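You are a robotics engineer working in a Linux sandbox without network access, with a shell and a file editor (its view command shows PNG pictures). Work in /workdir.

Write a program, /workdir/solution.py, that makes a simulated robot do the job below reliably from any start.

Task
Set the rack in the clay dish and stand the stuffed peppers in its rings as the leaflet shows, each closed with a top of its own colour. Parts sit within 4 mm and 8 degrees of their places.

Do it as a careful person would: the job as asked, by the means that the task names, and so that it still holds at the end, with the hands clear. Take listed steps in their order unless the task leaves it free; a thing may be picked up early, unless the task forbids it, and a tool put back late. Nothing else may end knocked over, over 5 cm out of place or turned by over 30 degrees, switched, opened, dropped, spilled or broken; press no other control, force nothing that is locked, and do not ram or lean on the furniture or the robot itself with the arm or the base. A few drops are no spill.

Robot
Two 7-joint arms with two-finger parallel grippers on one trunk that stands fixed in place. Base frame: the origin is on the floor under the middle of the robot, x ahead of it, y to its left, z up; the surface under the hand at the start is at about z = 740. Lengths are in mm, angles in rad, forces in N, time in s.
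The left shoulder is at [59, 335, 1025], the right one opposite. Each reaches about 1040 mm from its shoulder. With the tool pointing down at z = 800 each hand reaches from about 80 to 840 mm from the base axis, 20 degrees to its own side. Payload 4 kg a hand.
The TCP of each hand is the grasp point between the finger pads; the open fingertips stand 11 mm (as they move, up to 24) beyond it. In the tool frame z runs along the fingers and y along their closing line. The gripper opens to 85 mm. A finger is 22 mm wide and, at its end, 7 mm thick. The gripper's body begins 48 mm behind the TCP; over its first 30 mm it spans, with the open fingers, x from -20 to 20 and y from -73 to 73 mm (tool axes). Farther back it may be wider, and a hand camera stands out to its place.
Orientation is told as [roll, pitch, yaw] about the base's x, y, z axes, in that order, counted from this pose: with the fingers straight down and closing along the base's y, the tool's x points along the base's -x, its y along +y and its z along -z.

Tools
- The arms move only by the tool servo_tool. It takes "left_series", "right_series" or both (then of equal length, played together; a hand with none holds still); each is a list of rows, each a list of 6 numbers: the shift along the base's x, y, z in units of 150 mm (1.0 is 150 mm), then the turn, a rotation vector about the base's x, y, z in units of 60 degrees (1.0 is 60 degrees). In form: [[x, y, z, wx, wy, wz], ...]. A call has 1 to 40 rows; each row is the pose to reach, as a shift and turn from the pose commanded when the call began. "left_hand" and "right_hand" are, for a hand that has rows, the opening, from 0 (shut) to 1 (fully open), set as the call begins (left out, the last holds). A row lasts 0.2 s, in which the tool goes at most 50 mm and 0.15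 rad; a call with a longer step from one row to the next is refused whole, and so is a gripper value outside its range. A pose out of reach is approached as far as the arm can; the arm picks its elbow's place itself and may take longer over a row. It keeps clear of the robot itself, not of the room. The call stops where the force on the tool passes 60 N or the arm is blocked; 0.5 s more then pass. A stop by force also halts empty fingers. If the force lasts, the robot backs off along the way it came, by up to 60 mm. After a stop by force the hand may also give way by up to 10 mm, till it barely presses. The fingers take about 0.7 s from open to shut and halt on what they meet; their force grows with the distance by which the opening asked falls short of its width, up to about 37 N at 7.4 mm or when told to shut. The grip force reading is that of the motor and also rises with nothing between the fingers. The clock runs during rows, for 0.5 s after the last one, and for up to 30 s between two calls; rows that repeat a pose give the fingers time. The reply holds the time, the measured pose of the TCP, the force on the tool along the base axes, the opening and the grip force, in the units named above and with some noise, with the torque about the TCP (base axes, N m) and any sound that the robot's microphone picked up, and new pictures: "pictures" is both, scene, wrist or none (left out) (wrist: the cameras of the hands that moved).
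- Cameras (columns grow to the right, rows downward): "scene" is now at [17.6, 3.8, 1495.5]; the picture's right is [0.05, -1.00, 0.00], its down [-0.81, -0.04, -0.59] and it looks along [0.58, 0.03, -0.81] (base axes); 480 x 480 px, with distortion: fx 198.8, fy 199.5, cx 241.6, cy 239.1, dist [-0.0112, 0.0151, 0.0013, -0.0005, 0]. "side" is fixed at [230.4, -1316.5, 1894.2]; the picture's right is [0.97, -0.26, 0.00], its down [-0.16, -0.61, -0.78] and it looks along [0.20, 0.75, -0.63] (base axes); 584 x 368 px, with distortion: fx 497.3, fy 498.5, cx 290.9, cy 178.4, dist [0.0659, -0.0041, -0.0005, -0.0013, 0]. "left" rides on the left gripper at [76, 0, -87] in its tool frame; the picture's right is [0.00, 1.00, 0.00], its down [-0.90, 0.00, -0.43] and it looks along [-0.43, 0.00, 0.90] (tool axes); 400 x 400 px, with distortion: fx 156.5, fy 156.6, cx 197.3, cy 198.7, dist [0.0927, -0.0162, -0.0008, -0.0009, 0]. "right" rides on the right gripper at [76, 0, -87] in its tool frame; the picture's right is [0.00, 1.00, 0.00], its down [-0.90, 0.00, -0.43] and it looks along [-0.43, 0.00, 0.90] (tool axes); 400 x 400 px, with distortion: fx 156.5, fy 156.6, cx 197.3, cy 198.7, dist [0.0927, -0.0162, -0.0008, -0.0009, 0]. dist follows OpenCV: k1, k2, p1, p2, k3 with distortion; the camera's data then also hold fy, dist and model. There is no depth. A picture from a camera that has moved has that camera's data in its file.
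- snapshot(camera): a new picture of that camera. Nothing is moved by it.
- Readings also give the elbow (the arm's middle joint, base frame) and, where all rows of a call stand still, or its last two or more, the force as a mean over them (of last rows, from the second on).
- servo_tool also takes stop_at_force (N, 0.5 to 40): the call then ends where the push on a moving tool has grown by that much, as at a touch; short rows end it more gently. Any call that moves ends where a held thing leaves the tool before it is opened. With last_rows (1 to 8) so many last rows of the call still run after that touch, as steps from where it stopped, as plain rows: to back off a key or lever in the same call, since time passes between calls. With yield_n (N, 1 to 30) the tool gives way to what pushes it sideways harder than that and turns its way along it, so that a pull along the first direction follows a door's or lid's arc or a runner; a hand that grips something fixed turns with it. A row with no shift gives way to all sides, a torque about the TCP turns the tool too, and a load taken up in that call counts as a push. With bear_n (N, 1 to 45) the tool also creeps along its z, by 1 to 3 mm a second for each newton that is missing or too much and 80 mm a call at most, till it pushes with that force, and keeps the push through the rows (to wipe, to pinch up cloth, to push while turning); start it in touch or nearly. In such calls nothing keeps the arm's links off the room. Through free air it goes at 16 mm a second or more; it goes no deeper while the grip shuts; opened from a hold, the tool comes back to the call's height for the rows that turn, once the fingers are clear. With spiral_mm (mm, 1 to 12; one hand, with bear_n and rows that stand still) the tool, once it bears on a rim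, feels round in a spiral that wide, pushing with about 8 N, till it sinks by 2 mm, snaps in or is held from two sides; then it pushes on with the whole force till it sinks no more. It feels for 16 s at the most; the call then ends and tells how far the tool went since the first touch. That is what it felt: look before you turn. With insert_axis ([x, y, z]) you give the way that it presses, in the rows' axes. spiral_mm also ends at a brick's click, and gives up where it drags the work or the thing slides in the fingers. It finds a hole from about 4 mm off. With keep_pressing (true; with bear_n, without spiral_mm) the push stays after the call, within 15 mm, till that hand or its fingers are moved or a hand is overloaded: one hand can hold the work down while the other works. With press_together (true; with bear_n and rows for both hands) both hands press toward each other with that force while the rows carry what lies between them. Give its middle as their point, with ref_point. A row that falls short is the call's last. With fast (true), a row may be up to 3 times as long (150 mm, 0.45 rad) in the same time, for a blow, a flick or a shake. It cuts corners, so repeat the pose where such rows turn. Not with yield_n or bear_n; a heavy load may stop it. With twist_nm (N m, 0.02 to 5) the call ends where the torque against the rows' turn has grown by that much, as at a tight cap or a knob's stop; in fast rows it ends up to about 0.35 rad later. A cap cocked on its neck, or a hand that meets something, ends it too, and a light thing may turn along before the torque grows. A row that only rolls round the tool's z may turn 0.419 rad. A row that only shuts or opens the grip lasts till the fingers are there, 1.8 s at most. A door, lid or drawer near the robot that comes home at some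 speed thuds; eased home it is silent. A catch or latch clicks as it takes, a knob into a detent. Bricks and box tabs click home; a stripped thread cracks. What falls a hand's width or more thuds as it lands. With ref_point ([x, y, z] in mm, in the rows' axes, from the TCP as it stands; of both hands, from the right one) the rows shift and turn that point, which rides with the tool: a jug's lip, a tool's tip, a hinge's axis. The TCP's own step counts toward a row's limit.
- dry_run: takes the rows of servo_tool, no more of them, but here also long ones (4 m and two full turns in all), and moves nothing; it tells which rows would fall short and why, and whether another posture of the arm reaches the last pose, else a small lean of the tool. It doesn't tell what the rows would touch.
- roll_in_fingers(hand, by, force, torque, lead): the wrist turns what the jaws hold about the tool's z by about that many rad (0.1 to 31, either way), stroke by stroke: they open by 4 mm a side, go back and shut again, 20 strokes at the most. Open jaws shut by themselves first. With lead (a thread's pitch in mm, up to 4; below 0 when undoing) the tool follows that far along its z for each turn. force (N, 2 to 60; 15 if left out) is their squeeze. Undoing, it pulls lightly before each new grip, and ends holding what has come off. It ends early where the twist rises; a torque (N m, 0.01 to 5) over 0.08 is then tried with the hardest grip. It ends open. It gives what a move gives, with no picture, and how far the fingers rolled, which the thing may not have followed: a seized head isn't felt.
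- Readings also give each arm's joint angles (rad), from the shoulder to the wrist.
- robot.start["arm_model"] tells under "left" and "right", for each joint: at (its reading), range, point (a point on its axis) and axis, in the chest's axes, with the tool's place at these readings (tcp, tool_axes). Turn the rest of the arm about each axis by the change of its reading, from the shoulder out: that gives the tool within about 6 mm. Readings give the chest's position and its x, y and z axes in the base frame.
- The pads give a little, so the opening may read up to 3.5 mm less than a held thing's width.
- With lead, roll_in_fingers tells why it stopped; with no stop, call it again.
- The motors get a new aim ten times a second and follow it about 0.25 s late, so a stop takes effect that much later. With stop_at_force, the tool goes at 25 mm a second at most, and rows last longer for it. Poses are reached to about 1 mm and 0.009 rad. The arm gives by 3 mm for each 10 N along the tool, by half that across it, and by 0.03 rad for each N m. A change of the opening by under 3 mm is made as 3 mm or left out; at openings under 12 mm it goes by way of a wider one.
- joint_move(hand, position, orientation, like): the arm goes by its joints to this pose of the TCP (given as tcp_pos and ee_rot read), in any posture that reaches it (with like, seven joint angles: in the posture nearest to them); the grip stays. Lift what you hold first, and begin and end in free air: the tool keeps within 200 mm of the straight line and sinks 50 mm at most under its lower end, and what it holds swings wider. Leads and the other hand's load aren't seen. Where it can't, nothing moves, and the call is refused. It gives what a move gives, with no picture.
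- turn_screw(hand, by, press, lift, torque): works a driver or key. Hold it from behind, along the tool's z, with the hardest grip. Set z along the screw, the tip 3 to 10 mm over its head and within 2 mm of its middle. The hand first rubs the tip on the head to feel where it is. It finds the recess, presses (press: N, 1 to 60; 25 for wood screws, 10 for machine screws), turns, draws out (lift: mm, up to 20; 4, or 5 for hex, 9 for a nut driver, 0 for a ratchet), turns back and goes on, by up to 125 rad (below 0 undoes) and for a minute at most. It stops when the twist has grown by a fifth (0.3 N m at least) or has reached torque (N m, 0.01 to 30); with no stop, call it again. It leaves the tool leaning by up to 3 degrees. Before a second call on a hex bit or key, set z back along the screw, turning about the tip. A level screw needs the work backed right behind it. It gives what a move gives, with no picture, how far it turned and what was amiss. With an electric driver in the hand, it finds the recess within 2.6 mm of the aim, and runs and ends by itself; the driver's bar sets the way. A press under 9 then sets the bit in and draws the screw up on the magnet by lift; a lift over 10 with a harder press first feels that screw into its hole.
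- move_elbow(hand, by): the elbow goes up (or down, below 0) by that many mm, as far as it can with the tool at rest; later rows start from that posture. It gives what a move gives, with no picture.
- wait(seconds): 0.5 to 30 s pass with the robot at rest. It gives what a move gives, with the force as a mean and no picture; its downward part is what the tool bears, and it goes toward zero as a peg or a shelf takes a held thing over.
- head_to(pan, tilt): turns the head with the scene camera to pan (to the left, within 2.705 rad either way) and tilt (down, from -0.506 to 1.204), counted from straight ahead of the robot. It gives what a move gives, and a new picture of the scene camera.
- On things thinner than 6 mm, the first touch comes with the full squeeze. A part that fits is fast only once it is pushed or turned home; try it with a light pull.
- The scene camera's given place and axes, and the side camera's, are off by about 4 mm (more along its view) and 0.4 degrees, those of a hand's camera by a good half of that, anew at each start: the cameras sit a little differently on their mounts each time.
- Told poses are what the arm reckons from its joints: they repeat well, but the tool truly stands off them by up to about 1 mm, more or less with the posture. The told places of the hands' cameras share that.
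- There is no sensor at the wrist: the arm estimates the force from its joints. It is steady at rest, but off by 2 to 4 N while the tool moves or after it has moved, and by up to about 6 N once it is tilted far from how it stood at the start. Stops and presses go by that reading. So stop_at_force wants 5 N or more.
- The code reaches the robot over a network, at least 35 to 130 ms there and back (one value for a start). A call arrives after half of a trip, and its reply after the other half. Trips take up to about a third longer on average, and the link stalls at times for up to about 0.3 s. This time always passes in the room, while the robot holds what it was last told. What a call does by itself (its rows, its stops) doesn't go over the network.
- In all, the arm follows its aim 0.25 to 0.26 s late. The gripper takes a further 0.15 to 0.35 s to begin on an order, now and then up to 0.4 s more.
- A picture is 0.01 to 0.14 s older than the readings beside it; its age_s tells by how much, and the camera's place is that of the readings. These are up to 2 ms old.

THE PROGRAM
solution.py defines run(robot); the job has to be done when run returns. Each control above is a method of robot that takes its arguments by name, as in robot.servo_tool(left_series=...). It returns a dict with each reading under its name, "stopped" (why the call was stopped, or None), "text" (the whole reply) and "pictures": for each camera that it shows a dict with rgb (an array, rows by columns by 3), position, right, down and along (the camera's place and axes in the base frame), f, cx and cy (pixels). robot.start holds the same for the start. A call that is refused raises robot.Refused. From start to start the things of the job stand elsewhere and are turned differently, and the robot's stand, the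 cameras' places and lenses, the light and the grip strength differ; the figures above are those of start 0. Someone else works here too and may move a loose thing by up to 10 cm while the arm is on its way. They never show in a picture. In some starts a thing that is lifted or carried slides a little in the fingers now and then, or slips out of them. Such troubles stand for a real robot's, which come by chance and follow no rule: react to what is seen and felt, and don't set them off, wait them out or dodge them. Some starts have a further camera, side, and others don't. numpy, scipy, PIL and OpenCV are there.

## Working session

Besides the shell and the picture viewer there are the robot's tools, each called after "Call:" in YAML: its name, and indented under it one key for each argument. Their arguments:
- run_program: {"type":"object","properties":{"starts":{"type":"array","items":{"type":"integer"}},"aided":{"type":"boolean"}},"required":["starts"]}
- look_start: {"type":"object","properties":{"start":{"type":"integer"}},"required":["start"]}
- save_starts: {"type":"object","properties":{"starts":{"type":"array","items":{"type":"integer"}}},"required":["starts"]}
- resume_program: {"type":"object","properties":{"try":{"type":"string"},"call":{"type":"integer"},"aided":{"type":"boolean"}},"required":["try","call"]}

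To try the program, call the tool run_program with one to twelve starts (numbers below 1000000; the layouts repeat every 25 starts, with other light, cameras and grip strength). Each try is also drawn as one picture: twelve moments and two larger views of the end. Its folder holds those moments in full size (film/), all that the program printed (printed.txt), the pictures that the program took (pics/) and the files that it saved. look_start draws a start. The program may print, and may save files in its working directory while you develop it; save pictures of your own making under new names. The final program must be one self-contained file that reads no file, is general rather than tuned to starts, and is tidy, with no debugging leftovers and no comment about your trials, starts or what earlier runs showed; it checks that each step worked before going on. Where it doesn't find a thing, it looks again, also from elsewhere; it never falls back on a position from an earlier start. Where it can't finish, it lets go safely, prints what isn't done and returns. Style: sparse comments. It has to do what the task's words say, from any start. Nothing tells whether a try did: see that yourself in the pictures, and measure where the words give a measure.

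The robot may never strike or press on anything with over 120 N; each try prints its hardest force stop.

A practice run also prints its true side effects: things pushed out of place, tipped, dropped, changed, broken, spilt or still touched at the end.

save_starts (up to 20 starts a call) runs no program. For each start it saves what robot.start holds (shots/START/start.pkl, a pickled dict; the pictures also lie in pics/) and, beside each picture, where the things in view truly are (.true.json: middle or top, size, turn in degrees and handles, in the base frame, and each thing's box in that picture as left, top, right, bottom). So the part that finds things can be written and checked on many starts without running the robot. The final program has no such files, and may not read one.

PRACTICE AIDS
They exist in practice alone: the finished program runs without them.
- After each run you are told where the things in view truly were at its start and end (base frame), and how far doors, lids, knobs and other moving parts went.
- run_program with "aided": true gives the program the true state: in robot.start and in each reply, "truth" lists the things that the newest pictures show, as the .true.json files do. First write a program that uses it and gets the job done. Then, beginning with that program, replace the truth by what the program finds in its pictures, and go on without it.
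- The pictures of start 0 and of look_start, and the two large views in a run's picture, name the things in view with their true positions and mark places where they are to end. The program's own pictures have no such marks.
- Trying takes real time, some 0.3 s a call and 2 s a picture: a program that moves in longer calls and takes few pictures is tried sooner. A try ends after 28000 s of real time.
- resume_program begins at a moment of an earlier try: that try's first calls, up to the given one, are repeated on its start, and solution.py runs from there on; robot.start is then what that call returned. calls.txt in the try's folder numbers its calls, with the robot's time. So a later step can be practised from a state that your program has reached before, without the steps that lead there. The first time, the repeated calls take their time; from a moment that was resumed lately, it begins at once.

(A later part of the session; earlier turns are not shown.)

```bash
cd /workdir; cat mk.sh; cat lg.sh; wc -l src/*.py
```

```text
#!/bin/bash
cd /workdir; cat src/[a-f]*.py > final.py
if [ "$1" = final ]; then cp final.py solution.py; else cat final.py zdev.py | sed "s/^DROP=0\./DROP=${1:-0.}/;s/^RESUME=''/RESUME='$3'/;s/^FLIP_N=0/FLIP_N=${2:-0}/" > solution.py; fi; python -m py_compile solution.py; wc -l solution.py
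#!/bin/bash
# lg.sh RUN FROM TO [all]: the log between two calls
awk -v a=$2 -v b=$3 '{ if (match($0,/^\[[0-9]+\]/)) n=substr($0,2,RLENGTH-2)+0; if (n>=a && n<=b) print }' runs/$1/log.txt | { if [ -z "$4" ]; then grep -v "track 0\|track 1\|track FAIL\|update"; else cat; fi; } | cut -c1-${W:-170}
   99 src/a_head.py
  101 src/b_shapes.py
  136 src/c1_view.py
  279 src/c2_round.py
   64 src/c3_big.py
  226 src/c4_scene.py
  119 src/d_arm.py
  202 src/e_plan.py
  387 src/f_job.py
 1613 total
```

```bash
cd /workdir; cat src/f_job.py
```

```text
# ---------------------------------------------------------------- the job

# Places of the left hand (x, y, lean) for a look over the table, and for a second look if something is not found.
STATIONS = [(450, 260, .1), (640, 200, .45), (620, 400, .45)]
MORE_STATIONS = [(330, 120, 0), (330, 420, 0), (520, 540, .3), (740, 380, .6), (720, 90, .6)]
ATTEMPTS = 8

# A rack farther off the middle of the dish than this is set in again.
CENTRED = 1.7

Load = namedtuple('Load', 'thing grip hold origin')


class Setback(Exception):
    """A step did not go as planned."""


class Job:
    def __init__(self, robot):
        self.robot = robot
        self.arms = [Arm(robot, 'left'), Arm(robot, 'right')]
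        self.scene = Scene()
        self.planner = Planner(self.scene)
        self.arm = self.load = None
        self.attempts = Counter()
        self.stuck = []

    # moving

    def use(self, arm):
        """Makes this the working arm; the other one gets out of its way."""
        if self.arm not in (None, arm):
            try:
                self.across(self.arm.parked)
            except Setback:
                self.relax()
                self.arm.go(self.arm.parked)
        self.arm = arm

    def arm_for(self, y):
        return self.arm if abs(y) < 120 else self.arms[int(y < 0)]

    def relax(self):
        self.rise()
        self.arm.home()

    def rise(self):
        return self.arm.go(raised(self.arm.aim, max(990 - self.arm.aim[2, 3], 0)), step=30)

    def go(self, *goals, **options):
        if not self.arm.go(*goals, **options):
            if self.load:
                self.check_load()
            self.planner.failed += goals[-1:]
            raise Setback(f'the {self.arm.name} arm did not get there')

    def across(self, goal, **options):
        """Goes to the goal at a height where the hand and its load clear everything on the way."""
        if not self.load and self.arm.contorted():
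            self.relax()
        arm, start, thing = self.arm, self.arm.aim, self.load and self.load.thing
        points = hand_corners(min(arm.opening, 45))
        if thing:
            points = np.vstack([points, apply(inv(self.load.hold), HULLS[thing.kind])])
        depth = max((points @ -T[2, :3]).max() for T in [start] + arm.path([goal], 100))
        level = self.scene.ceiling(start[:3, 3], goal[:3, 3], thing) + 14 + depth
        if start[2, 3] < level - 3:
            self.go(raised(start, level - start[2, 3]), step=30)
        if goal[2, 3] < level - 3:
            self.go(raised(goal, level - goal[2, 3]))
        self.go(goal, step=30 if goal[2, 3] < level - 3 else 45, **options)

    def feel_to(self, goal, force, step):
        """Moves until the hand touches something; returns how far it then is from the goal."""
        self.arm.go(goal, step=step, stop_at_force=force)
        return norm(self.arm.T[:3, 3] - goal[:3, 3])

    # looking

    def wake(self):
        """Brings both arms into an easy posture, finds how their cameras sit and takes a first look round."""
        views = []
        for arm in self.arms:
            arm.home()
        for arm in self.arms[::-1]:
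            self.use(arm)
            pictures = [self.robot.start['pictures'][arm.name]]
            for x, y, lean in STATIONS:
                arm.go(hand_pose((x, y * arm.side, 1000), 0, lean), grip=85)
                pictures.append(arm.picture())
            arm.correction = calibrate(pictures[1:])
            views += [View(picture, arm.correction, 85) for picture in pictures]
        self.survey(views)
        self.scene.note_front()

    def tour(self, stations):
        views = []
        for arm in sorted(self.arms, key=lambda arm: arm is not self.arm):
            self.use(arm)
            views += [self.look_from(hand_pose((x, y * arm.side, 1000), 0, lean), grip=85) for x, y, lean in stations]
            if self.scene.dish and len(self.scene.cloud(self.scene.dish.middle, self.scene.dish.middle, 90)):
                views += self.look_at(self.scene.dish)
        return views

    def survey(self, views=None):
        """Looks for whatever is not known, from further places if need be."""
        scene = self.scene
        views = views or self.tour(STATIONS)
        scene.update(views, SURE)
        for need in scene.missing().keys() & scene.traces.keys():
            trace = scene.traces.pop(need)
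            self.use(self.arm_for(trace.middle[1]))
            self.hunt(trace.colour, views + self.look_at(trace, 3), trace.middle[:2], 160)
        if not (scene.dish and scene.rack) or scene.missing():
            views += self.tour(MORE_STATIONS)
            scene.update(views, .52)
            for _, colour in scene.missing().elements() if scene.dish else ():
                self.hunt(colour, views, *TABLE_TOP)

    def hunt(self, colour, views, middle, reach):
        """Looks closely at the likeliest faint signs of a part within an area."""
        scene = self.scene
        for _, sign in scene.signs(views, {colour}, middle, reach, .15)[:4]:
            self.use(self.arm_for(sign.middle[1]))
            close = self.look_at(sign, 3)
            for mark, part in scene.signs(close, {colour}, sign.middle[:2], 30, .15)[:1]:
                if mark > .5:
                    return scene.add(part, close)
            scene.phantoms.append(sign.middle)

    def look_from(self, T, **options):
        """A view from this pose, or from as near to it as the hand gets."""
        try:
            self.across(T, **options)
        except Setback:
            view = self.arm.look()
            self.relax()
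            return view
        return self.arm.look()

    def look_at(self, thing, count=2):
        return [self.look_from(T) for T in self.planner.vantages(self.arm, thing, count)]

    def inspect(self, thing, views=()):
        """Measures a thing from close by and makes sure that its neighbours are where they were."""
        scene = self.scene
        views = list(views) + self.look_at(thing, 3 if thing is scene.dish else 2)
        if not scene.measure(thing, views):
            scene.phantoms.append(thing.middle)
            self.lose(thing, 'is not where it was')
        if thing is scene.rack and scene.in_dish(thing):
            scene.track(scene.dish, views)
        for part in scene.parts:
            neighbour = part is not thing and norm(part.middle - thing.middle) < 130 and not scene.in_dish(part)
            if neighbour and scene.gone(part, views):
                self.lose(part, 'is not where it was')
        return views

    def lose(self, thing, why):
        self.scene.forget(thing)
        raise Setback(f'the {thing} {why}')

    def check_load(self, view=None):
        """Makes sure that the load is still held; returns the hand's pose in its frame, as measured in the view."""
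        thing, grip, hold, _ = self.load
        thing.T = self.arm.T @ inv(hold)
        if not self.arm.holds(grip):
            self.load = None
            self.lose(thing, 'is not in the fingers')
        spread = LOOSE if thing.kind == 'rack' else HELD
        if view and not (self.scene.track(thing, [view], spread, 12) or self.scene.hidden(thing, view)):
            raise Setback(f'the {thing} is not held as it should be')
        return inv(thing.T) @ self.arm.T

    # handling

    def pick(self, thing, plan, views):
        arm, grip, scene = self.arm, plan.grip, self.scene
        thing.T = thing.T @ plan.spin
        self.across(hover(thing.T @ plan.hold, 65), grip=grip.wide, rest=2)
        view = arm.look()
        if not (scene.still_there(thing, view, 7) and scene.track(thing, views + [view])):
            self.lose(thing, 'has moved')
        goal = thing.T @ plan.hold
        if self.feel_to(goal, 8, 5) > 7:
            self.planner.failed.append(goal)
            raise Setback(f'something is in the way of the {thing}')
        if not scene.still_there(thing, arm.look(), 6):
            self.lose(thing, 'has moved')
        if grip.width == BY_STEM.width:
            arm.go(grip=16, rest=3)
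        arm.go(grip=grip.ask, rest=5)
        scene.note_spot(thing)
        hold = inv(thing.T) @ arm.T
        if thing.kind != 'rack':
            hold = hold @ pose((0, apply(inv(hold), grip.height * UP)[1], 0))
        self.load = Load(thing, grip, hold, arm.T)
        if not arm.holds(grip):
            self.planner.failed.append(goal)
        self.check_load()
        lift = scene.ceiling(thing.middle, thing.middle, thing) + 14 - thing.hull[:, 2].min()
        self.go(raised(arm.aim, lift), step=25)
        return self.check_load(arm.look())

    def put(self, goal, hold, tilted):
        """Sets the load down at its goal, or at a free spot if it has none or cannot be brought there as it is held."""
        arm, scene, (thing, grip, _, _) = self.arm, self.scene, self.load
        cost, place, local = self.planner.placing(arm, thing, goal, grip, hold, tilted)
        if cost == np.inf and goal:
            return self.put(None, hold, tilted)
        if cost == np.inf:
            raise Setback(f'there is no way to set the {thing} down')
        for last in (False, False, True):
            if goal:
                hand = goal() @ local @ hold
                back, above = (0, 60) if thing.kind == 'rack' else (75, 15)
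                height = scene.ceiling(hand[:3, 3], hand[:3, 3], thing) + above - place[2, 3]
                self.across(pose(height * UP - back * unit(hand[:3, 0] * (1, 1, 0))) @ hand)
                self.check_load()
                view = arm.look()
                hold = self.check_load(view)
                if not scene.confirm_place(thing, goal(), view):
                    raise Setback(f'the place for the {thing} is not as it was')
                place = goal()
            hand = place @ local @ hold
            self.across(raised(hand, {'rack': 48, 'pepper': 38, 'top': 20}[thing.kind]))
            self.check_load()
            self.feel_to(raised(hand, 9), 6, 5)
            if not arm.reply['stopped']:
                lag = (arm.aim - arm.T)[:3, 3] * (.7, .7, 0)
                self.feel_to(pose(lag - 4 * UP) @ hand, 5, 2.5)
            self.check_load()
            short = arm.T[2, 3] - hand[2, 3]
            if short < (14 if not goal else 9 if last or thing.kind == 'pepper' else 3):
                break
            if last or not goal:
                self.planner.failed.append(hand)
                raise Setback(f'the {thing} does not go down into its place')
        thing.T = place @ local
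        if tilt(thing.T) > 1:
            self.planner.failed.append(hand)
        self.let_go()

    def let_go(self):
        arm, grip = self.arm, self.load.grip
        self.load = None
        arm.go(raised(arm.aim, arm.T[2, 3] - arm.aim[2, 3]), grip=grip.free, rest=4)
        self.go(hover(arm.aim, 30), raised(hover(arm.aim, 30), 60), step=20)

    def rake(self, thing):
        """Draws a thing clear of the dish's wall with the shut fingertips, if that can be done."""
        T, stroke = self.planner.raking(self.arm, thing)
        if T is not None and thing.colour in COLOURS:
            self.across(raised(T, 25), grip=0, rest=3)
            self.feel_to(T, 5, 3)
            self.arm.go(*[self.arm.aim] * 3, stroke @ self.arm.aim, step=3, bear_n=5)

    def transfer(self, thing, goal, waiting=()):
        """Takes a thing to its goal. If it has none or lies too badly for that, it is set on a free spot.

        waiting lists the things that cannot be reached till this one is out of the way.
        """
        scene = self.scene
        end = goal()[:3, 3] if goal and thing.kind != 'rack' else thing.middle
        self.use(self.arm_for((2 * thing.middle[1] + end[1]) / 3))
        if thing.kind == 'rack':
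            self.inspect(scene.dish)
        views, tilted = self.inspect(thing), tilt(thing.T)
        if not waiting and (thing in scene.seated() or thing is scene.rack and scene.rack_seated(CENTRED)):
            return
        arms = sorted(self.arms, key=lambda arm: arm is not self.arm)
        plan = self.planner.plan(arms, thing, goal)
        if goal and (plan.cost > 25 or tilted > 1):
            aside = self.planner.plan(arms, thing, None)
            if aside.cost < max(plan.cost - 10, 25):
                plan, goal = aside, None
        if plan.cost == np.inf:
            obstacle = self.planner.obstacle(arms, thing, waiting) if len(waiting) < 7 else None
            if not obstacle:
                self.stuck.append(thing.middle)
                self.rake(thing)
                self.lose(thing, 'could not be gripped where it lay')
            self.transfer(obstacle, None, (*waiting, thing))
            return self.transfer(thing, None, (*waiting, obstacle))
        self.use(plan.arm)
        self.put(goal, self.pick(thing, plan, views), tilted)
        view = self.arm.look()
        if not (thing.kind == 'pepper' and scene.in_dish(thing) and scene.track(thing, [view], limit=5) > .6):
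            self.inspect(thing, [view])

    def recover(self):
        """Sets a load back where it came from and brings the open hand up."""
        arm = self.arm
        if self.load:
            thing, grip, _, origin = self.load
            if arm.holds(grip):
                with suppress(Setback):
                    self.across(raised(origin, 20))
            if arm.holds(grip):
                self.feel_to(raised(arm.aim, origin[2, 3] - 2 - arm.aim[2, 3]), 5, 3)
            self.scene.forget(thing)
            self.load = None
            arm.go(grip=grip.free, rest=4)
        if not self.rise():
            arm.home()

    # deciding

    def open_steps(self):
        """What is still to be done, in the leaflet's order: a name, the kind and colour needed, and its place."""
        scene = self.scene
        name = 'set the rack in the dish'
        if not scene.rack_seated(CENTRED if self.attempts[name] < 3 and not scene.seated() else 12):
            return [(name, ('rack', 'wire'), scene.dish and scene.rack_place)]
        peppers, tops = [], []
        for k, (colour, _) in enumerate(PATTERN):
            pepper, name = scene.pepper_in(k), f'{colour} pepper in ring {k + 1}'
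            if not pepper:
                peppers.append((f'stand a {name}', ('pepper', colour), partial(scene.pepper_place, k)))
            if not scene.top_on(k):
                tops.append((f'close the {name}', ('top', colour), pepper and partial(scene.top_place, k, pepper)))
        return peppers + tops

    def hopeless(self, thing):
        return sum(norm(thing.middle - place) < 8 for place in self.stuck) >= 3

    def step(self):
        """Does the next thing that can be done; False if there is none."""
        scene = self.scene
        if not scene.dish:
            return False
        seated = scene.seated()
        loose = [thing for thing in scene.things[1:] if thing not in seated and not self.hopeless(thing)]
        strays = [part for part in loose if part.colour in COLOURS and scene.in_dish(part)]
        for name, need, goal in self.open_steps():
            fitting = [thing for thing in loose if (thing.kind, thing.colour) == need]
            if not (goal and fitting) or self.attempts[name] >= ATTEMPTS:
                continue
            thing = min(fitting, key=lambda t: (t not in strays, tilt(t.T) > 1, norm(t.middle - goal()[:3, 3])))
            blocking = [stray for stray in strays if stray is not thing and self.attempts[str(stray)] < ATTEMPTS]
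            if blocking:
                thing, goal = max(blocking, key=lambda stray: stray.middle[2]), None
            self.attempts[name if goal else str(thing)] += 1
            self.transfer(thing, goal)
            return True
        return False

    def final_check(self):
        """Looks the dish over once more; True if nothing has changed."""
        scene, before = self.scene, len(self.open_steps())
        if scene.dish:
            views = self.look_at(scene.dish, 4)
            scene.update(views, SURE)
            for top in [part for part in scene.seated() if part.kind == 'top']:
                if not (scene.track(top, views, LOOSE) and top in scene.seated()):
                    self.inspect(top)
        return len(self.open_steps()) == before

    def work(self, look):
        """Does all that can be done; after a setback it looks round again."""
        for _ in range(100):
            try:
                if look:
                    look()
                    look = None
                if not self.step() and self.final_check():
                    return
            except (Setback, self.robot.Refused, ValueError, cv2.error) as setback:
                print(f'Looking again: {setback}.')
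                self.recover()
                look = self.survey

    def run(self):
        self.work(self.wake)
        if self.open_steps():
            for record in (self.attempts, self.stuck, self.planner.failed):
                record.clear()
            self.work(self.survey)
        self.use(None)
        for name, _, _ in self.open_steps():
            print(f'Not done: {name}.')


def run(robot):
    Job(robot).run()
```

```bash
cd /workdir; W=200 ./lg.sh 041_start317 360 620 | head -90
```

```text
[364] measure FAIL green pepper at [ 694. -212.  782.] tilt 0 err [-87.3  10.4   0. ] true tilt 0
[364] !!! SETBACK the green pepper is not where it was
[386] signs 10 0.95 green pepper at [ 780. -222.  782.] tilt 0 err [-0.6  0.1 -0. ] true tilt 0; 0.24 green top at [963. 102. 776.] tilt 79 err [105.7 226.6   7.4] true tilt 0; 0.21 green top at [964.
[386] === green pepper goal t 604.70
[394] measure True green pepper at [ 781. -221.  782.] tilt 0 err [-0.5  1.1  0. ] true tilt 0
[394] plan 1.61 right 47 0.32 True
[398] feel_to [-0.   1.2 -0. ] None [0.1, -0.1, 0.2] 66.00 0.00
[405] feel_to [-0.6  0.4  0.2] None [-0.1, -1.4, -1.0] 46.50 12.00
[406] feel_to [0.9 1.  3.8] touch [0.1, -1.6, 0.9] 46.50 12.00
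[416] measure True green pepper at [ 768. -216.  782.] tilt 0 err [-0.4 -0.2  0. ] true tilt 0
[416] === green pepper goal t 652.60
[424] measure True green pepper at [ 768. -216.  782.] tilt 0 err [-0.2 -0.3  0. ] true tilt 0
[424] plan 1.61 right 47 0.32 True
[429] feel_to [-0.7 -0.4 -0.8] None [0.3, -1.0, 1.2] 66.00 0.00
[436] feel_to [-1.2 -0.3 -0.9] None [1.9, -1.3, -0.3] 46.50 11.00
[437] feel_to [-0.7 -0.1  1.8] None [-1.1, 0.0, 2.4] 46.50 11.50
[447] measure True green pepper at [ 766. -214.  782.] tilt 0 err [-0.7  0.5  0. ] true tilt 0
[447] === green pepper goal t 693.20
[455] measure True green pepper at [ 766. -215.  782.] tilt 0 err [-1.   0.5  0. ] true tilt 0
[455] plan 1.61 right 47 0.32 True
[460] feel_to [-0.4 -0.4 -0.3] None [0.8, -0.5, 0.7] 65.50 0.10
[467] feel_to [-1.3 -0.6 -1.1] None [0.1, -0.3, -0.7] 46.50 9.60
[468] feel_to [-1.2 -0.9  1.3] None [0.0, -1.1, 3.7] 46.50 9.50
[478] measure True green pepper at [ 765. -215.  782.] tilt 0 err [-0.6  0.4  0. ] true tilt 0
[478] === green pepper goal t 733.90
[486] measure True green pepper at [ 765. -215.  782.] tilt 0 err [-0.5  0.5  0. ] true tilt 0
[486] plan 1.61 right 47 0.32 True
[491] feel_to [-0.4 -0.8 -0.9] None [0.6, -0.2, 0.1] 66.00 0.10
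[498] feel_to [-0.4 -0.6 -0.8] None [0.0, -0.9, 0.2] 46.50 10.80
[499] feel_to [-0.7 -1.   1.4] None [-0.4, -1.1, 3.1] 46.50 11.10
[509] measure True green pepper at [ 765. -215.  782.] tilt 0 err [-0.9 -0.3  0. ] true tilt 0
[509] === green pepper goal t 776.10
[517] measure True green pepper at [ 765. -215.  782.] tilt 0 err [-0.6 -0.3  0. ] true tilt 0
[517] plan 1.61 right 47 0.32 True
[522] feel_to [-1.1 -0.4 -0.9] None [-0.4, -1.2, 0.1] 65.50 0.00
[529] feel_to [-1.1 -0.9 -1.6] None [0.7, -0.9, 0.2] 46.50 9.90
[530] feel_to [-0.9 -1.1  1.5] None [-0.1, -1.8, 3.4] 46.50 9.30
[540] measure True green pepper at [ 766. -215.  782.] tilt 0 err [-0.3  0.   0. ] true tilt 0
[540] === green pepper goal t 817.20
[548] measure True green pepper at [ 766. -215.  782.] tilt 0 err [-0.3 -0.   0. ] true tilt 0
[548] plan 1.61 right 47 0.32 True
[553] feel_to [-1.1 -0.8 -1.2] None [0.4, -1.4, 0.3] 66.00 0.10
[560] feel_to [-1.1 -0.6 -1.2] None [-0.8, -1.0, -0.1] 46.50 10.90
[561] feel_to [-1.2 -1.2  2.1] None [-1.3, -1.7, 3.3] 46.50 11.40
[571] measure True green pepper at [ 765. -215.  782.] tilt 0 err [-1.2 -0.   0. ] true tilt 0
[571] === green pepper goal t 858.00
[579] measure True green pepper at [ 765. -215.  782.] tilt 0 err [-0.9  0.1  0. ] true tilt 0
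[579] plan 1.61 right 47 0.32 True
[584] feel_to [-1.6 -1.1 -1.6] None [-0.5, -1.2, 1.4] 65.50 0.00
[591] feel_to [-1.2 -0.5 -0.7] None [-0.2, -1.3, -0.2] 46.70 10.00
[592] feel_to [-0.6 -1.1  1.4] None [-0.9, -1.4, 3.6] 46.70 10.10
[602] measure True green pepper at [ 766. -215.  782.] tilt 0 err [-0.4 -0.3  0. ] true tilt 0
[602] === green pepper goal t 897.30
[610] measure True green pepper at [ 766. -216.  782.] tilt 0 err [-0.5 -0.5  0. ] true tilt 0
[610] plan 3.23 right 47 0.48 True
[614] feel_to [-0.7 -0.8 -1.3] None [-0.2, -2.4, 0.5] 66.00 0.00
```

```bash
cd /workdir; cat src/c4_scene.py; cat zdev.py
```

```text
# ---------------------------------------------------------------- what is where

NEEDED = Counter((kind, colour) for kind in ('pepper', 'top') for colour, _ in PATTERN)

# Middle and half size of the area that is searched.
TABLE_TOP = (640, 20), (340, 700)

# How far a thing may be off its believed pose: sideways, in height, in tilt and in turn.
LOOSE, STANDING, HELD = (8, 8, .15, .1), (4, .01, 1e-4, .1), (2.5, 4, .03, .05)

# A thing whose measured tilt and height are within these of a level surface stands flat on it.
FLAT = {'dish': (.06, 8), 'rack': (.03, 4), 'pepper': (.18, 6), 'top': (.12, 5)}


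class Scene:
    """The believed poses of the dish, the rack, the peppers and the tops."""

    def __init__(self):
        self.dish = self.rack = None
        self.parts = []
        self.spots = []
        self.phantoms = []
        self.traces = {}

    @property
    def things(self):
        return [thing for thing in (self.dish, self.rack) if thing] + self.parts

    def missing(self):
        return NEEDED - Counter((part.kind, part.colour) for part in self.parts)

    def forget(self, thing):
        self.parts = [part for part in self.parts if part is not thing]
        self.traces[thing.kind, thing.colour] = Thing('top', thing.colour, pose((*thing.middle[:2], BOARD)))
        if thing is self.rack:
            self.rack = None

    def cloud(self, start, end, reach, but=None):
        """Surface points of the things that lie near a stretch, seen from above."""
        points = np.vstack([np.empty((0, 3))] + [thing.hull for thing in self.things if thing is not but])
        way, off = (end - start)[:2], (points - start)[:, :2]
        return points[norm(off - np.outer((off @ way / (way @ way + 1e-6)).clip(0, 1), way)) < reach]

    def ceiling(self, start, end, but=None):
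        return self.cloud(start, end, 170, but)[:, 2].max(initial=BOARD + 40)

    def rack_place(self):
        return raised(self.dish.T, DISH_FLOOR)

    def evened(self, T, k, limit):
        """The pose drawn a little towards where ring k would be if the rack sat dead centre."""
        offsets = (apply(self.rack_place(), side * ring_place(PATTERN[k][1])) - T[:3, 3] for side in (1, -1))
        off = min(offsets, key=norm) * (.5, .5, 0)
        return pose(unit(off) * min(norm(off), limit)) @ T

    def pepper_place(self, k):
        return self.evened(self.rack.T @ pose(ring_place(PATTERN[k][1])), k, .9)

    def top_place(self, k, pepper):
        return raised(self.evened(pepper.T, k, 1.3), TOP_SEAT)

    def rack_seated(self, within=12.):
        return bool(self.dish and self.rack) and self.sits(self.rack, self.rack_place(), within)

    def sits(self, thing, place, within):
        """A top is judged as measured; the others count only once they have been found to stand flat."""
        off = thing.middle - apply(place, (0, 0, MIDDLES[thing.kind]))
        lean, height = (.12, 5) if thing.kind == 'top' else (.005, 2)
        return norm(off[:2]) < within and np.hypot(tilt(thing.T) / lean, off[2] / height) < 1

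    def sitting(self, kind, colour, place):
        alike = [part for part in self.parts if (part.kind, part.colour) == (kind, colour)]
        return next((part for part in alike if self.sits(part, place, 6.5)), None)

    def pepper_in(self, k):
        return self.sitting('pepper', PATTERN[k][0], self.pepper_place(k))

    def top_on(self, k):
        pepper = self.pepper_in(k)
        return pepper and self.sitting('top', pepper.colour, self.top_place(k, pepper))

    def seated(self):
        rings = range(len(PATTERN)) if self.rack_seated() else []
        return [part for k in rings for part in (self.pepper_in(k), self.top_on(k)) if part]

    def in_dish(self, thing):
        return (abs(apply(inv(self.dish.T), thing.middle)[:2]) < (122, 110)).all()

    def sights(self, thing, views):
        others = [other for other in self.things if other is not thing]
        least = .35 if thing.colour in COLOURS else .15
        near = [view for view in views if view.shows(thing) > least]
        near.sort(key=lambda view: norm(view.eye - thing.middle))
        return [Sight(view, others) for view in near[:4]]

    def track(self, thing, views, spread=None, limit=8.):
        """Refits a thing and returns a mark; zero if the views do not show it within the limit of its place."""
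        trial, sights = Thing(thing.kind, thing.colour, thing.T), self.sights(thing, views)
        if not sights:
            return 0.
        mark = fit(trial, sights, (6, 4, 3, 2), spread or (STANDING if tilt(thing.T) < .005 else LOOSE))
        if thing.colour in COLOURS:
            mark = .4 * mark + .6 * likeness(trial, sights, any_shade=len(sights) == 1)
        if mark < (.42 if len(sights) == 1 else .52) or norm((trial.middle - thing.middle) * (1, 1, .5)) > limit:
            return 0.
        thing.T = trial.T
        return mark

    def hidden(self, thing, view):
        """True if the hand or other things hide too much of a thing for the view to tell anything about it."""
        return all(len(sight.edges(thing, 3)[0]) < 15 for sight in self.sights(thing, [view]))

    def still_there(self, thing, view, limit):
        before = thing.T
        found = self.track(thing, [view], STANDING if thing is self.dish else HELD, limit)
        thing.T = before
        return found or self.hidden(thing, view)

    def confirm_place(self, thing, place, view):
        """Measures the place for a held thing once more; False if it is not as it was."""
        if thing.kind != 'top' and not self.still_there(self.dish, view, 12):
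            return False
        if thing.kind == 'rack':
            return True
        holder = self.rack if thing.kind == 'pepper' else self.sitting('pepper', thing.colour, raised(place, -TOP_SEAT))
        return holder and (self.track(holder, [view]) or self.hidden(holder, view))

    def gone(self, part, views):
        due, met, _ = np.sum([np.zeros(3)] + [sight.overlap(part, True) for sight in self.sights(part, views)], 0)
        return due > 150 and met < .4 * due

    def level(self, thing, views):
        """Refits a thing as standing flat, if it seems to."""
        floors = [self.rack_place()[2, 3]] if thing.kind != 'dish' and self.in_dish(thing) else [TABLE, BOARD]
        floor = min(floors, key=lambda z: abs(z - thing.T[2, 3]))
        if tilt(thing.T) < FLAT[thing.kind][0] and abs(floor - thing.T[2, 3]) < FLAT[thing.kind][1]:
            thing.T = pose((*thing.middle[:2], floor)) @ yawed(heading(thing.T[:3, 0]))
            self.track(thing, views)

    def measure(self, thing, views):
        """Finds a thing's pose afresh from close views; False if it is not there."""
        if thing is self.dish:
            return self.follow_dish(views)
        mark = self.track(thing, views, LOOSE, 15)
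        if thing.colour in COLOURS and mark < .8:
            other, found = explain(thing.middle, thing.colour, [thing.kind], self.sights(thing, views))
            if other > mark + .08:
                mark, thing.T = other, found.T
        found = mark > (.52 if thing.kind == 'top' and tilt(thing.T) > 1.6 else .6)
        if found:
            self.level(thing, views)
        return found

    def follow_dish(self, views):
        """Brings the dish up to date; if it was moved, what it holds has gone along."""
        if self.dish and self.track(self.dish, views):
            return True
        support, found = find_large('dish', views, [], (450, -450, TABLE), (920, 650, BOARD))
        if support < .6:
            return False
        self.level(found, views)
        if self.dish:
            found.T = found.T @ yawed(np.pi * (found.T[:3, 0] @ self.dish.T[:3, 0] < 0))
            for thing in [thing for thing in self.things[1:] if self.in_dish(thing)]:
                thing.T = found.T @ inv(self.dish.T) @ thing.T
        self.dish = found
        return True

    def update(self, views, least):
        """Drops what is no longer in its place and searches for all that is missing."""
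        if not self.follow_dish(views):
            return
        self.parts = [part for part in self.parts if not self.gone(part, views)]
        if not self.rack or not (self.track(self.rack, views, LOOSE) or self.seated()):
            support, found = find_large('rack', views, self.parts, (400, -450, TABLE), (950, 650, BOARD + 30))
            self.rack = found if support > .6 else None
        if self.rack:
            self.level(self.rack, views)
        for mark, part in self.signs(views, {colour for _, colour in self.missing()}, *TABLE_TOP, .3):
            if mark > (least if (part.kind, part.colour) in self.missing() else .75):
                self.add(part, views)

    def signs(self, views, colours, middle, reach, faintest):
        """What may be a pepper or a top not yet known, the likeliest first.

        A sign counts less in mid-air, among the leaflet's pictures, and where a closer look has found nothing.
        """
        high = BOARD + (95 if any(self.in_dish(part) for part in self.parts) else 45)
        box = (*np.subtract(middle, reach), TABLE + 8), (*np.add(middle, reach), high)
        found = []
        for mark, part in search(views, self.things, colours, *box, faintest):
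            afloat = part.hull[:, 2].min() > BOARD + 8 and not len(self.cloud(part.middle, part.middle, 35))
            refuted = any(norm(part.middle - phantom) < 25 for phantom in self.phantoms)
            found.append((mark - .12 * afloat - .15 * (part.middle[0] > LEAFLET_X + 20) - .08 * refuted, part))
        return sorted(found, key=first, reverse=True)

    def add(self, part, views):
        if all(norm(part.middle - other.middle) > 22 for other in self.parts):
            self.parts.append(part)
            self.level(part, views)

    def note_spot(self, thing):
        """Remembers where something has stood flat, with some doubt if it was small."""
        level = min(TABLE, BOARD, key=lambda z: abs(z - thing.T[2, 3]))
        if tilt(thing.T) < .12 and abs(level - thing.T[2, 3]) < 5 and not self.in_dish(thing):
            places = apply(thing.T, circle(58, 0, 4)) if thing.kind == 'rack' else [thing.middle]
            self.spots += [(6 * (thing.kind == 'top'), np.array([x, y, level])) for x, y, _ in places]

    def note_front(self):
        """Remembers a row of spots on the table in front of the parts."""
        if self.dish and self.parts:
            x = np.percentile([part.middle[0] for part in self.parts], 10) - 75
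            self.spots += [(3, np.array([x, self.dish.middle[1] + y, TABLE])) for y in range(-450, 151, 150)]

    def free_spots(self, part):
        """Places where the part may be set aside, with a cost that grows with doubt, crowding and distance."""
        foot = np.array([*part.middle[:2], min(TABLE, BOARD, key=lambda z: abs(z - part.hull[:, 2].min()))])
        costs = []
        for doubt, spot in self.spots + [(3, foot)] * (not self.in_dish(part)):
            room = norm((self.cloud(spot, spot, 80, part) - spot)[:, :2]).min(initial=80)
            if room > 42:
                detour = norm(spot - foot) / 400 + norm(spot - self.dish.middle) / 200
                costs.append((doubt + (80 - room) / 12 + detour, spot))
        return sorted(costs, key=first)


# ---- development logging (not part of the final program)
import pickle, time, traceback
_f=open('log.txt','w');LOG=[];TR=[]
def log(*a): _f.write(' '.join(str(np.round(x,1)) if isinstance(x,np.ndarray) else '%.2f'%x if isinstance(x,float) else str(x) for x in a)+'\n');_f.flush()
def tname(th): return {'pepper':f'stuffed {th.colour} pepper','top':f'{th.colour} pepper top','rack':'pepper rack','dish':'clay dish'}[th.kind]
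def vs(th):
    c=[t for t in TR if t['name']==tname(th)];m=apply(th.T,(0,0,{'pepper':30,'top':17.5,'rack':38.5,'dish':20}[th.kind]))
    s=f'{th} at {np.round(m)} tilt {np.degrees(tilt(th.T)):.0f}'
    if not c: return s
    t=min(c,key=lambda t:norm(m-t['centre']));return s+f" err {np.round(m-t['centre'],1)} true tilt {t['tilt']}"
JOB=[None];T0=time.time()
class Spy:
    def __init__(s,r): s.r=r;s.start=r.start;s.Refused=r.Refused;s.n=0;s.keep('start',{},r.start)
    def keep(s,name,kw,reply):
        d={k:v for k,v in reply.items() if k not in('pictures',)}
        d['pictures']={n:{**c,'rgb':cv2.imencode('.png',c['rgb'])[1]} for n,c in reply.get('pictures',{}).items()}
        d['tag']=name;d['n']=s.n;d['kw']={k:v for k,v in kw.items() if 'series' not in k};j=JOB[0]
        if name=='snapshot':
            a=j.arm;d['opening']=a.opening;d['fix']=a.correction;d['T']=a.T;d['belief']=[(t.kind,t.colour,t.T.copy()) for t in j.scene.things]
            TR[:]=reply.get('truth',[])
        LOG.append(d)
    def __getattr__(s,name):
        def call(**kw):
            s.n+=1
            if time.time()-T0>5000: raise KeyboardInterrupt('dev time limit')
            try: reply=getattr(s.r,name)(**kw)
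            except s.Refused as e: log('REFUSED',s.n,name,e);raise
            s.keep(name,kw,reply)
            if reply.get('stopped') and 'stop_at_force' not in kw: log('  STOPPED',s.n,name,reply['stopped'])
            return reply
        return call
def trace(cls,name,fmt):
    f=getattr(cls,name)
    def g(s,*a,**k):
        r=f(s,*a,**k);m=fmt(s,r,*a,**k)
        if m: log(f'[{JOB[0].robot.n}]',name,*m)
        return r
    setattr(cls,name,g)
_fit,_like=fit,likeness;LAST=[0.,0.]
def fit(*a): LAST[0]=float(_fit(*a));return LAST[0]
def likeness(*a,**k): LAST[1]=float(_like(*a,**k));return LAST[1]
trace(Scene,'track',lambda s,r,th,v,*a,**k:(float(r) or 'FAIL',len(v),*LAST,vs(th)))
trace(Scene,'measure',lambda s,r,th,v:(r or 'FAIL',vs(th)))
trace(Scene,'update',lambda s,r,v,l:(len(v),len(s.things),'missing',dict(s.missing()),'real t',time.time()-T0))
trace(Planner,'plan',lambda s,r,a,th,g:(float(r.cost),r.arm and r.arm.name,r.grip and r.grip.height,r.arm and float(np.arccos(-r.hold[2,2])*np.sign(r.hold[0,2])),bool(g)))
trace(Job,'feel_to',lambda s,r,g,*a:(s.arm.T[:3,3]-g[:3,3],s.arm.reply['stopped'] and 'touch',s.arm.reply[s.arm.name+'_wrist_force'],s.arm.opening,s.arm.squeeze))
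trace(Arm,'go',lambda s,r,*g,**k:not r and 'stop_at_force' not in k and ('NOT THERE',s.T[:3,3],g and g[-1][:3,3],s.reply['text'][-150:].replace('\n','|')))
_tr=Job.transfer
def _transfer(s,th,goal,depth=()):
    log(f'[{s.robot.n}] ===',th,'goal' if goal else 'aside','t',s.arm.reply['t']);return _tr(s,th,goal,depth)
Job.transfer=_transfer
_se=Setback.__init__
def _sinit(s,m): log(f'[{JOB[0].robot.n}] !!! SETBACK',m);_se(s,m)
Setback.__init__=_sinit
DROP=0.
_ac=Job.across;RNG=[None];DONE=[None,0]
def _across(s,goal,**k):
    if DROP and s.load and s.arm.holds(s.load.grip):
        DONE[:]=[s.load,DONE[1]+1 if s.load is DONE[0] else 0];rng=RNG[0];th=s.load.thing
        if (DONE[1]==1 and th.kind=='top' and rng.random()<-DROP and len(RNG)<4 and s.scene.in_dish(Thing('top','red',goal))) if DROP<0 else (DONE[1]==0 and th.kind=='pepper' and rng.random()<DROP-1 and len(RNG)<4) if DROP>1 else DONE[1]<2 and rng.random()<DROP*(.4,.6)[DONE[1]]*(1.5 if th.kind=='rack' else 1) and len(RNG)<6:
            RNG.append(1);P=s.arm.path([raised(goal,max(s.arm.aim[2,3]-goal[2,3],0))],45 if DROP>0 else 10);i=int(min(rng.random()*(.25 if DROP>1 else 1.25 if DROP>0 else .7),.999)*len(P))
            _ac(s,P[i]);log(f'[{s.robot.n}] ### TEST DROP',th,s.arm.T[:3,3])
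            s.arm.go(P[min(i+2,len(P)-1)],grip=s.load.grip.free,rest=2);s.arm.go(grip=s.load.grip.ask,rest=3);s.check_load()
    return _ac(s,goal,**k)
Job.across=_across
FLIP_N=0
def flip(j):
    j.wake();sc=j.scene;rng=RNG[0];tops=[p for p in sc.parts if p.kind=='top']
    tops=sorted(tops,key=lambda p:(p.colour=='green')+rng.random()*1.2)[:abs(FLIP_N)];done=[]
    for th in tops:
        try:
            j.use(j.arms[int(th.middle[1]<0)]);views=j.inspect(th);best=(np.inf,);cloud=sc.cloud(th.middle,th.middle,200,th)
            for lean,sg in((.85,1),(1.,1),(-.8,-1),(-.95,-1)):
                hold=hand_pose(28*UP,0,lean)@pose((0,0,7.5-fingertip(9.6)))
                for sp in spins(th):
                    out=pose((th.middle[0]+(15 if th.middle[0]>500 else -15),min(th.middle[1],430),th.middle[2]+30))@yawed(heading((th.T@sp)[:3,0]))@pitched(sg*2.25)@pose((0,0,-10))@hold
                    out=raised(out,max(BOARD+8-apply(out,hand_corners(40))[:,2].min(),0));c=j.planner.cost(j.arm,th.T@sp@hold,BY_STEM,36,cloud,th.hull[:,2].min())+j.arm.strain(out)+j.arm.strain(raised(out,80))+6*rng.random()+1e3*(hand_gap(out,40,cloud)<8)
                    if c<best[0]: best=(c,sp,hold,out)
            log('flip',th,float(best[0]),best[-1][:3,3] if best[1:] else '')
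            if best[0]>200: continue
            j.pick(th,Plan(0,j.arm,BY_STEM,best[1],best[2]),views);j.across(best[3]);j.load=None;j.arm.go(grip=50,rest=6);j.rise();sc.forget(th);done.append(th)
        except Setback: j.recover()
    if FLIP_N>0: j.use(None);j.__init__(j.robot);j.robot.start={**j.robot.start,**j.robot.wait(seconds=1),'pictures':{h:j.robot.r.snapshot(camera=h)['pictures'][h] for h in('left','right')}};j.arms=[Arm(j.robot,h) for h in('left','right')];return
    log('### TOUR',j.robot.n);j.tour(STATIONS);log('### MORE',j.robot.n);j.tour(MORE_STATIONS)
    TT={tuple(np.round(np.array(t['centre'])/10)):t for d in LOG[-40:] if d['tag']=='snapshot' for t in d.get('truth',[]) if t['name'].endswith('top') and t['tilt']>60}
    for t in TT.values():
        th=Thing('top','red',pose(np.array(t['centre'])-10*UP));j.use(j.arms[int(th.middle[1]<0)]);log('### CLOSE',j.robot.n,t);j.look_at(th,3)
def wall(j):
    j.wake();sc=j.scene;rng=RNG[0];D=sc.dish.T;P=[p for p in sc.parts if p.kind=='pepper'];Q=[p for p in sc.parts if p.kind=='top']
    j.step()
    slots=[(x,s*106,0,s) for x in(-60,60) for s in(-1,1)]+[(s*118,y,s,0) for y in(-68,68) for s in(-1,1)]
    slots=[s for s in slots if apply(D,(s[0],s[1],0))[0]<735];slots=[slots[k] for k in rng.permutation(len(slots))]
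    for th in [P[k] for k in rng.permutation(7)[:2]]+[Q[k] for k in rng.permutation(7)[:2]]:
        try:
            j.use(j.arms[int(th.middle[1]<0)]);views=j.inspect(th);best=(np.inf,);cloud=sc.cloud(th.middle,th.middle,200,th);top=th.kind=='top';g=BY_STEM if top else SHOULDER
            for s in slots:
                n=D[:3,:3]@(s[2],s[3],0);at=apply(D,(s[0],s[1],0))+n*(21 if top else 25)
                if any(norm((p.middle-at)[:2])<62 for p in sc.parts if p is not th): continue
                for lean,sg in((.85,1),(1.,1),(-.8,-1)) if top else((.8,1),(.5,1),(0,-1)):
                    hold=hand_pose(g.height*UP,0,lean)@pose((0,0,g.over-fingertip(g.width)))
                    pk=min(((j.planner.cost(j.arm,th.T@sp@hold,g,g.wide,cloud,th.hull[:,2].min()),sp) for sp in spins(th)),key=first)
                    for a in(-1.57,1.57,-1.2,1.2,-2,2):
                        out=pose(at+30*UP)@yawed(heading(n)+a)@pitched(sg*(2.2 if top else 1.45))@pose((0,0,-MIDDLES[th.kind]))@hold;C=sc.cloud(at,at,200,th)
                        while hand_gap(out,g.free,C)<3 or apply(out,hand_corners(40))[:,2].min()<BOARD+6: out=raised(out,3)
                        c=pk[0]+j.arm.strain(out)+j.arm.strain(raised(out,80))+3*rng.random()+(out[2,3]-790)/10
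                        if c<best[0]: best=(c,pk[1],hold,out,s)
            log('wall',th,float(best[0]),best[3][:3,3] if best[1:] else '')
            if best[0]>200: continue
            slots.remove(best[4]);j.pick(th,Plan(0,j.arm,g,best[1],best[2]),views);j.across(best[3]);j.load=None;j.arm.go(grip=g.free,rest=6);j.rise();sc.forget(th)
        except Setback: j.recover()
    log('### WALL DONE',j.robot.n);j.wake=j.survey
trace(Planner,'raking',lambda s,r,a,th:(th,r[0] is not None and r[0][:3,3],r[1][:3,3]))
RESUME=''
OLD=[]
def resume(j):
    n=int(RESUME.split(':')[1]);S=[d for d in OLD if d['tag']=='snapshot'];sc=j.scene
    for a in j.arms: a.correction=[d['fix'] for d in S if a.name in d['pictures']][-1]
    last=[d for d in S if d['n']<=n][-1];nxt=next(d for d in S if d['n']>n);j.arm=j.arms['right' in last['pictures']]
    B=[Thing(*b) for b in nxt['belief']];sc.dish=B[0];sc.rack=next((b for b in B if b.kind=='rack'),None);sc.parts=[b for b in B if b.colour in COLOURS]
    for b in S[8]['belief'][1:]: sc.note_spot(Thing(*b))
    for need in sc.missing(): sc.traces[need]=Thing('top',need[1],pose((*j.arm.T[:2,3],BOARD)))
    j.wake=lambda:(j.recover(),j.survey())
trace(Scene,'signs',lambda s,r,v,*a:(len(v),'; '.join(f'{m:.2f} {vs(t)}' for m,t in r[:3] if len(r)<12 or len(a[0])<3)))
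def run(robot):
    RNG[0]=np.random.default_rng(int(abs(np.sum(robot.start['left_tcp_pos'])+np.sum(robot.start['right_joint angles'])+(0 if RESUME else np.sum(robot.start['pictures']['left']['position'])))*1000))
    if RESUME:
        OLD[:]=pickle.load(open('/workdir/runs/'+RESUME.split(':')[0]+'/log.pkl','rb'));robot.start={**robot.start,'arm_model':OLD[0]['arm_model']}
    JOB[0]=Job(Spy(robot))
    try:
        if RESUME: resume(JOB[0])
        if FLIP_N==99: wall(JOB[0])
        elif FLIP_N: flip(JOB[0])
        if FLIP_N>=0: JOB[0].run()
    except Exception: log(traceback.format_exc());raise
    finally: pickle.dump(LOG,open('log.pkl','wb'));pickle.dump([{k:v for k,v in d.items() if k!='pictures'} for d in LOG],open('lite.pkl','wb'));log('end real',time.time()-T0)
```

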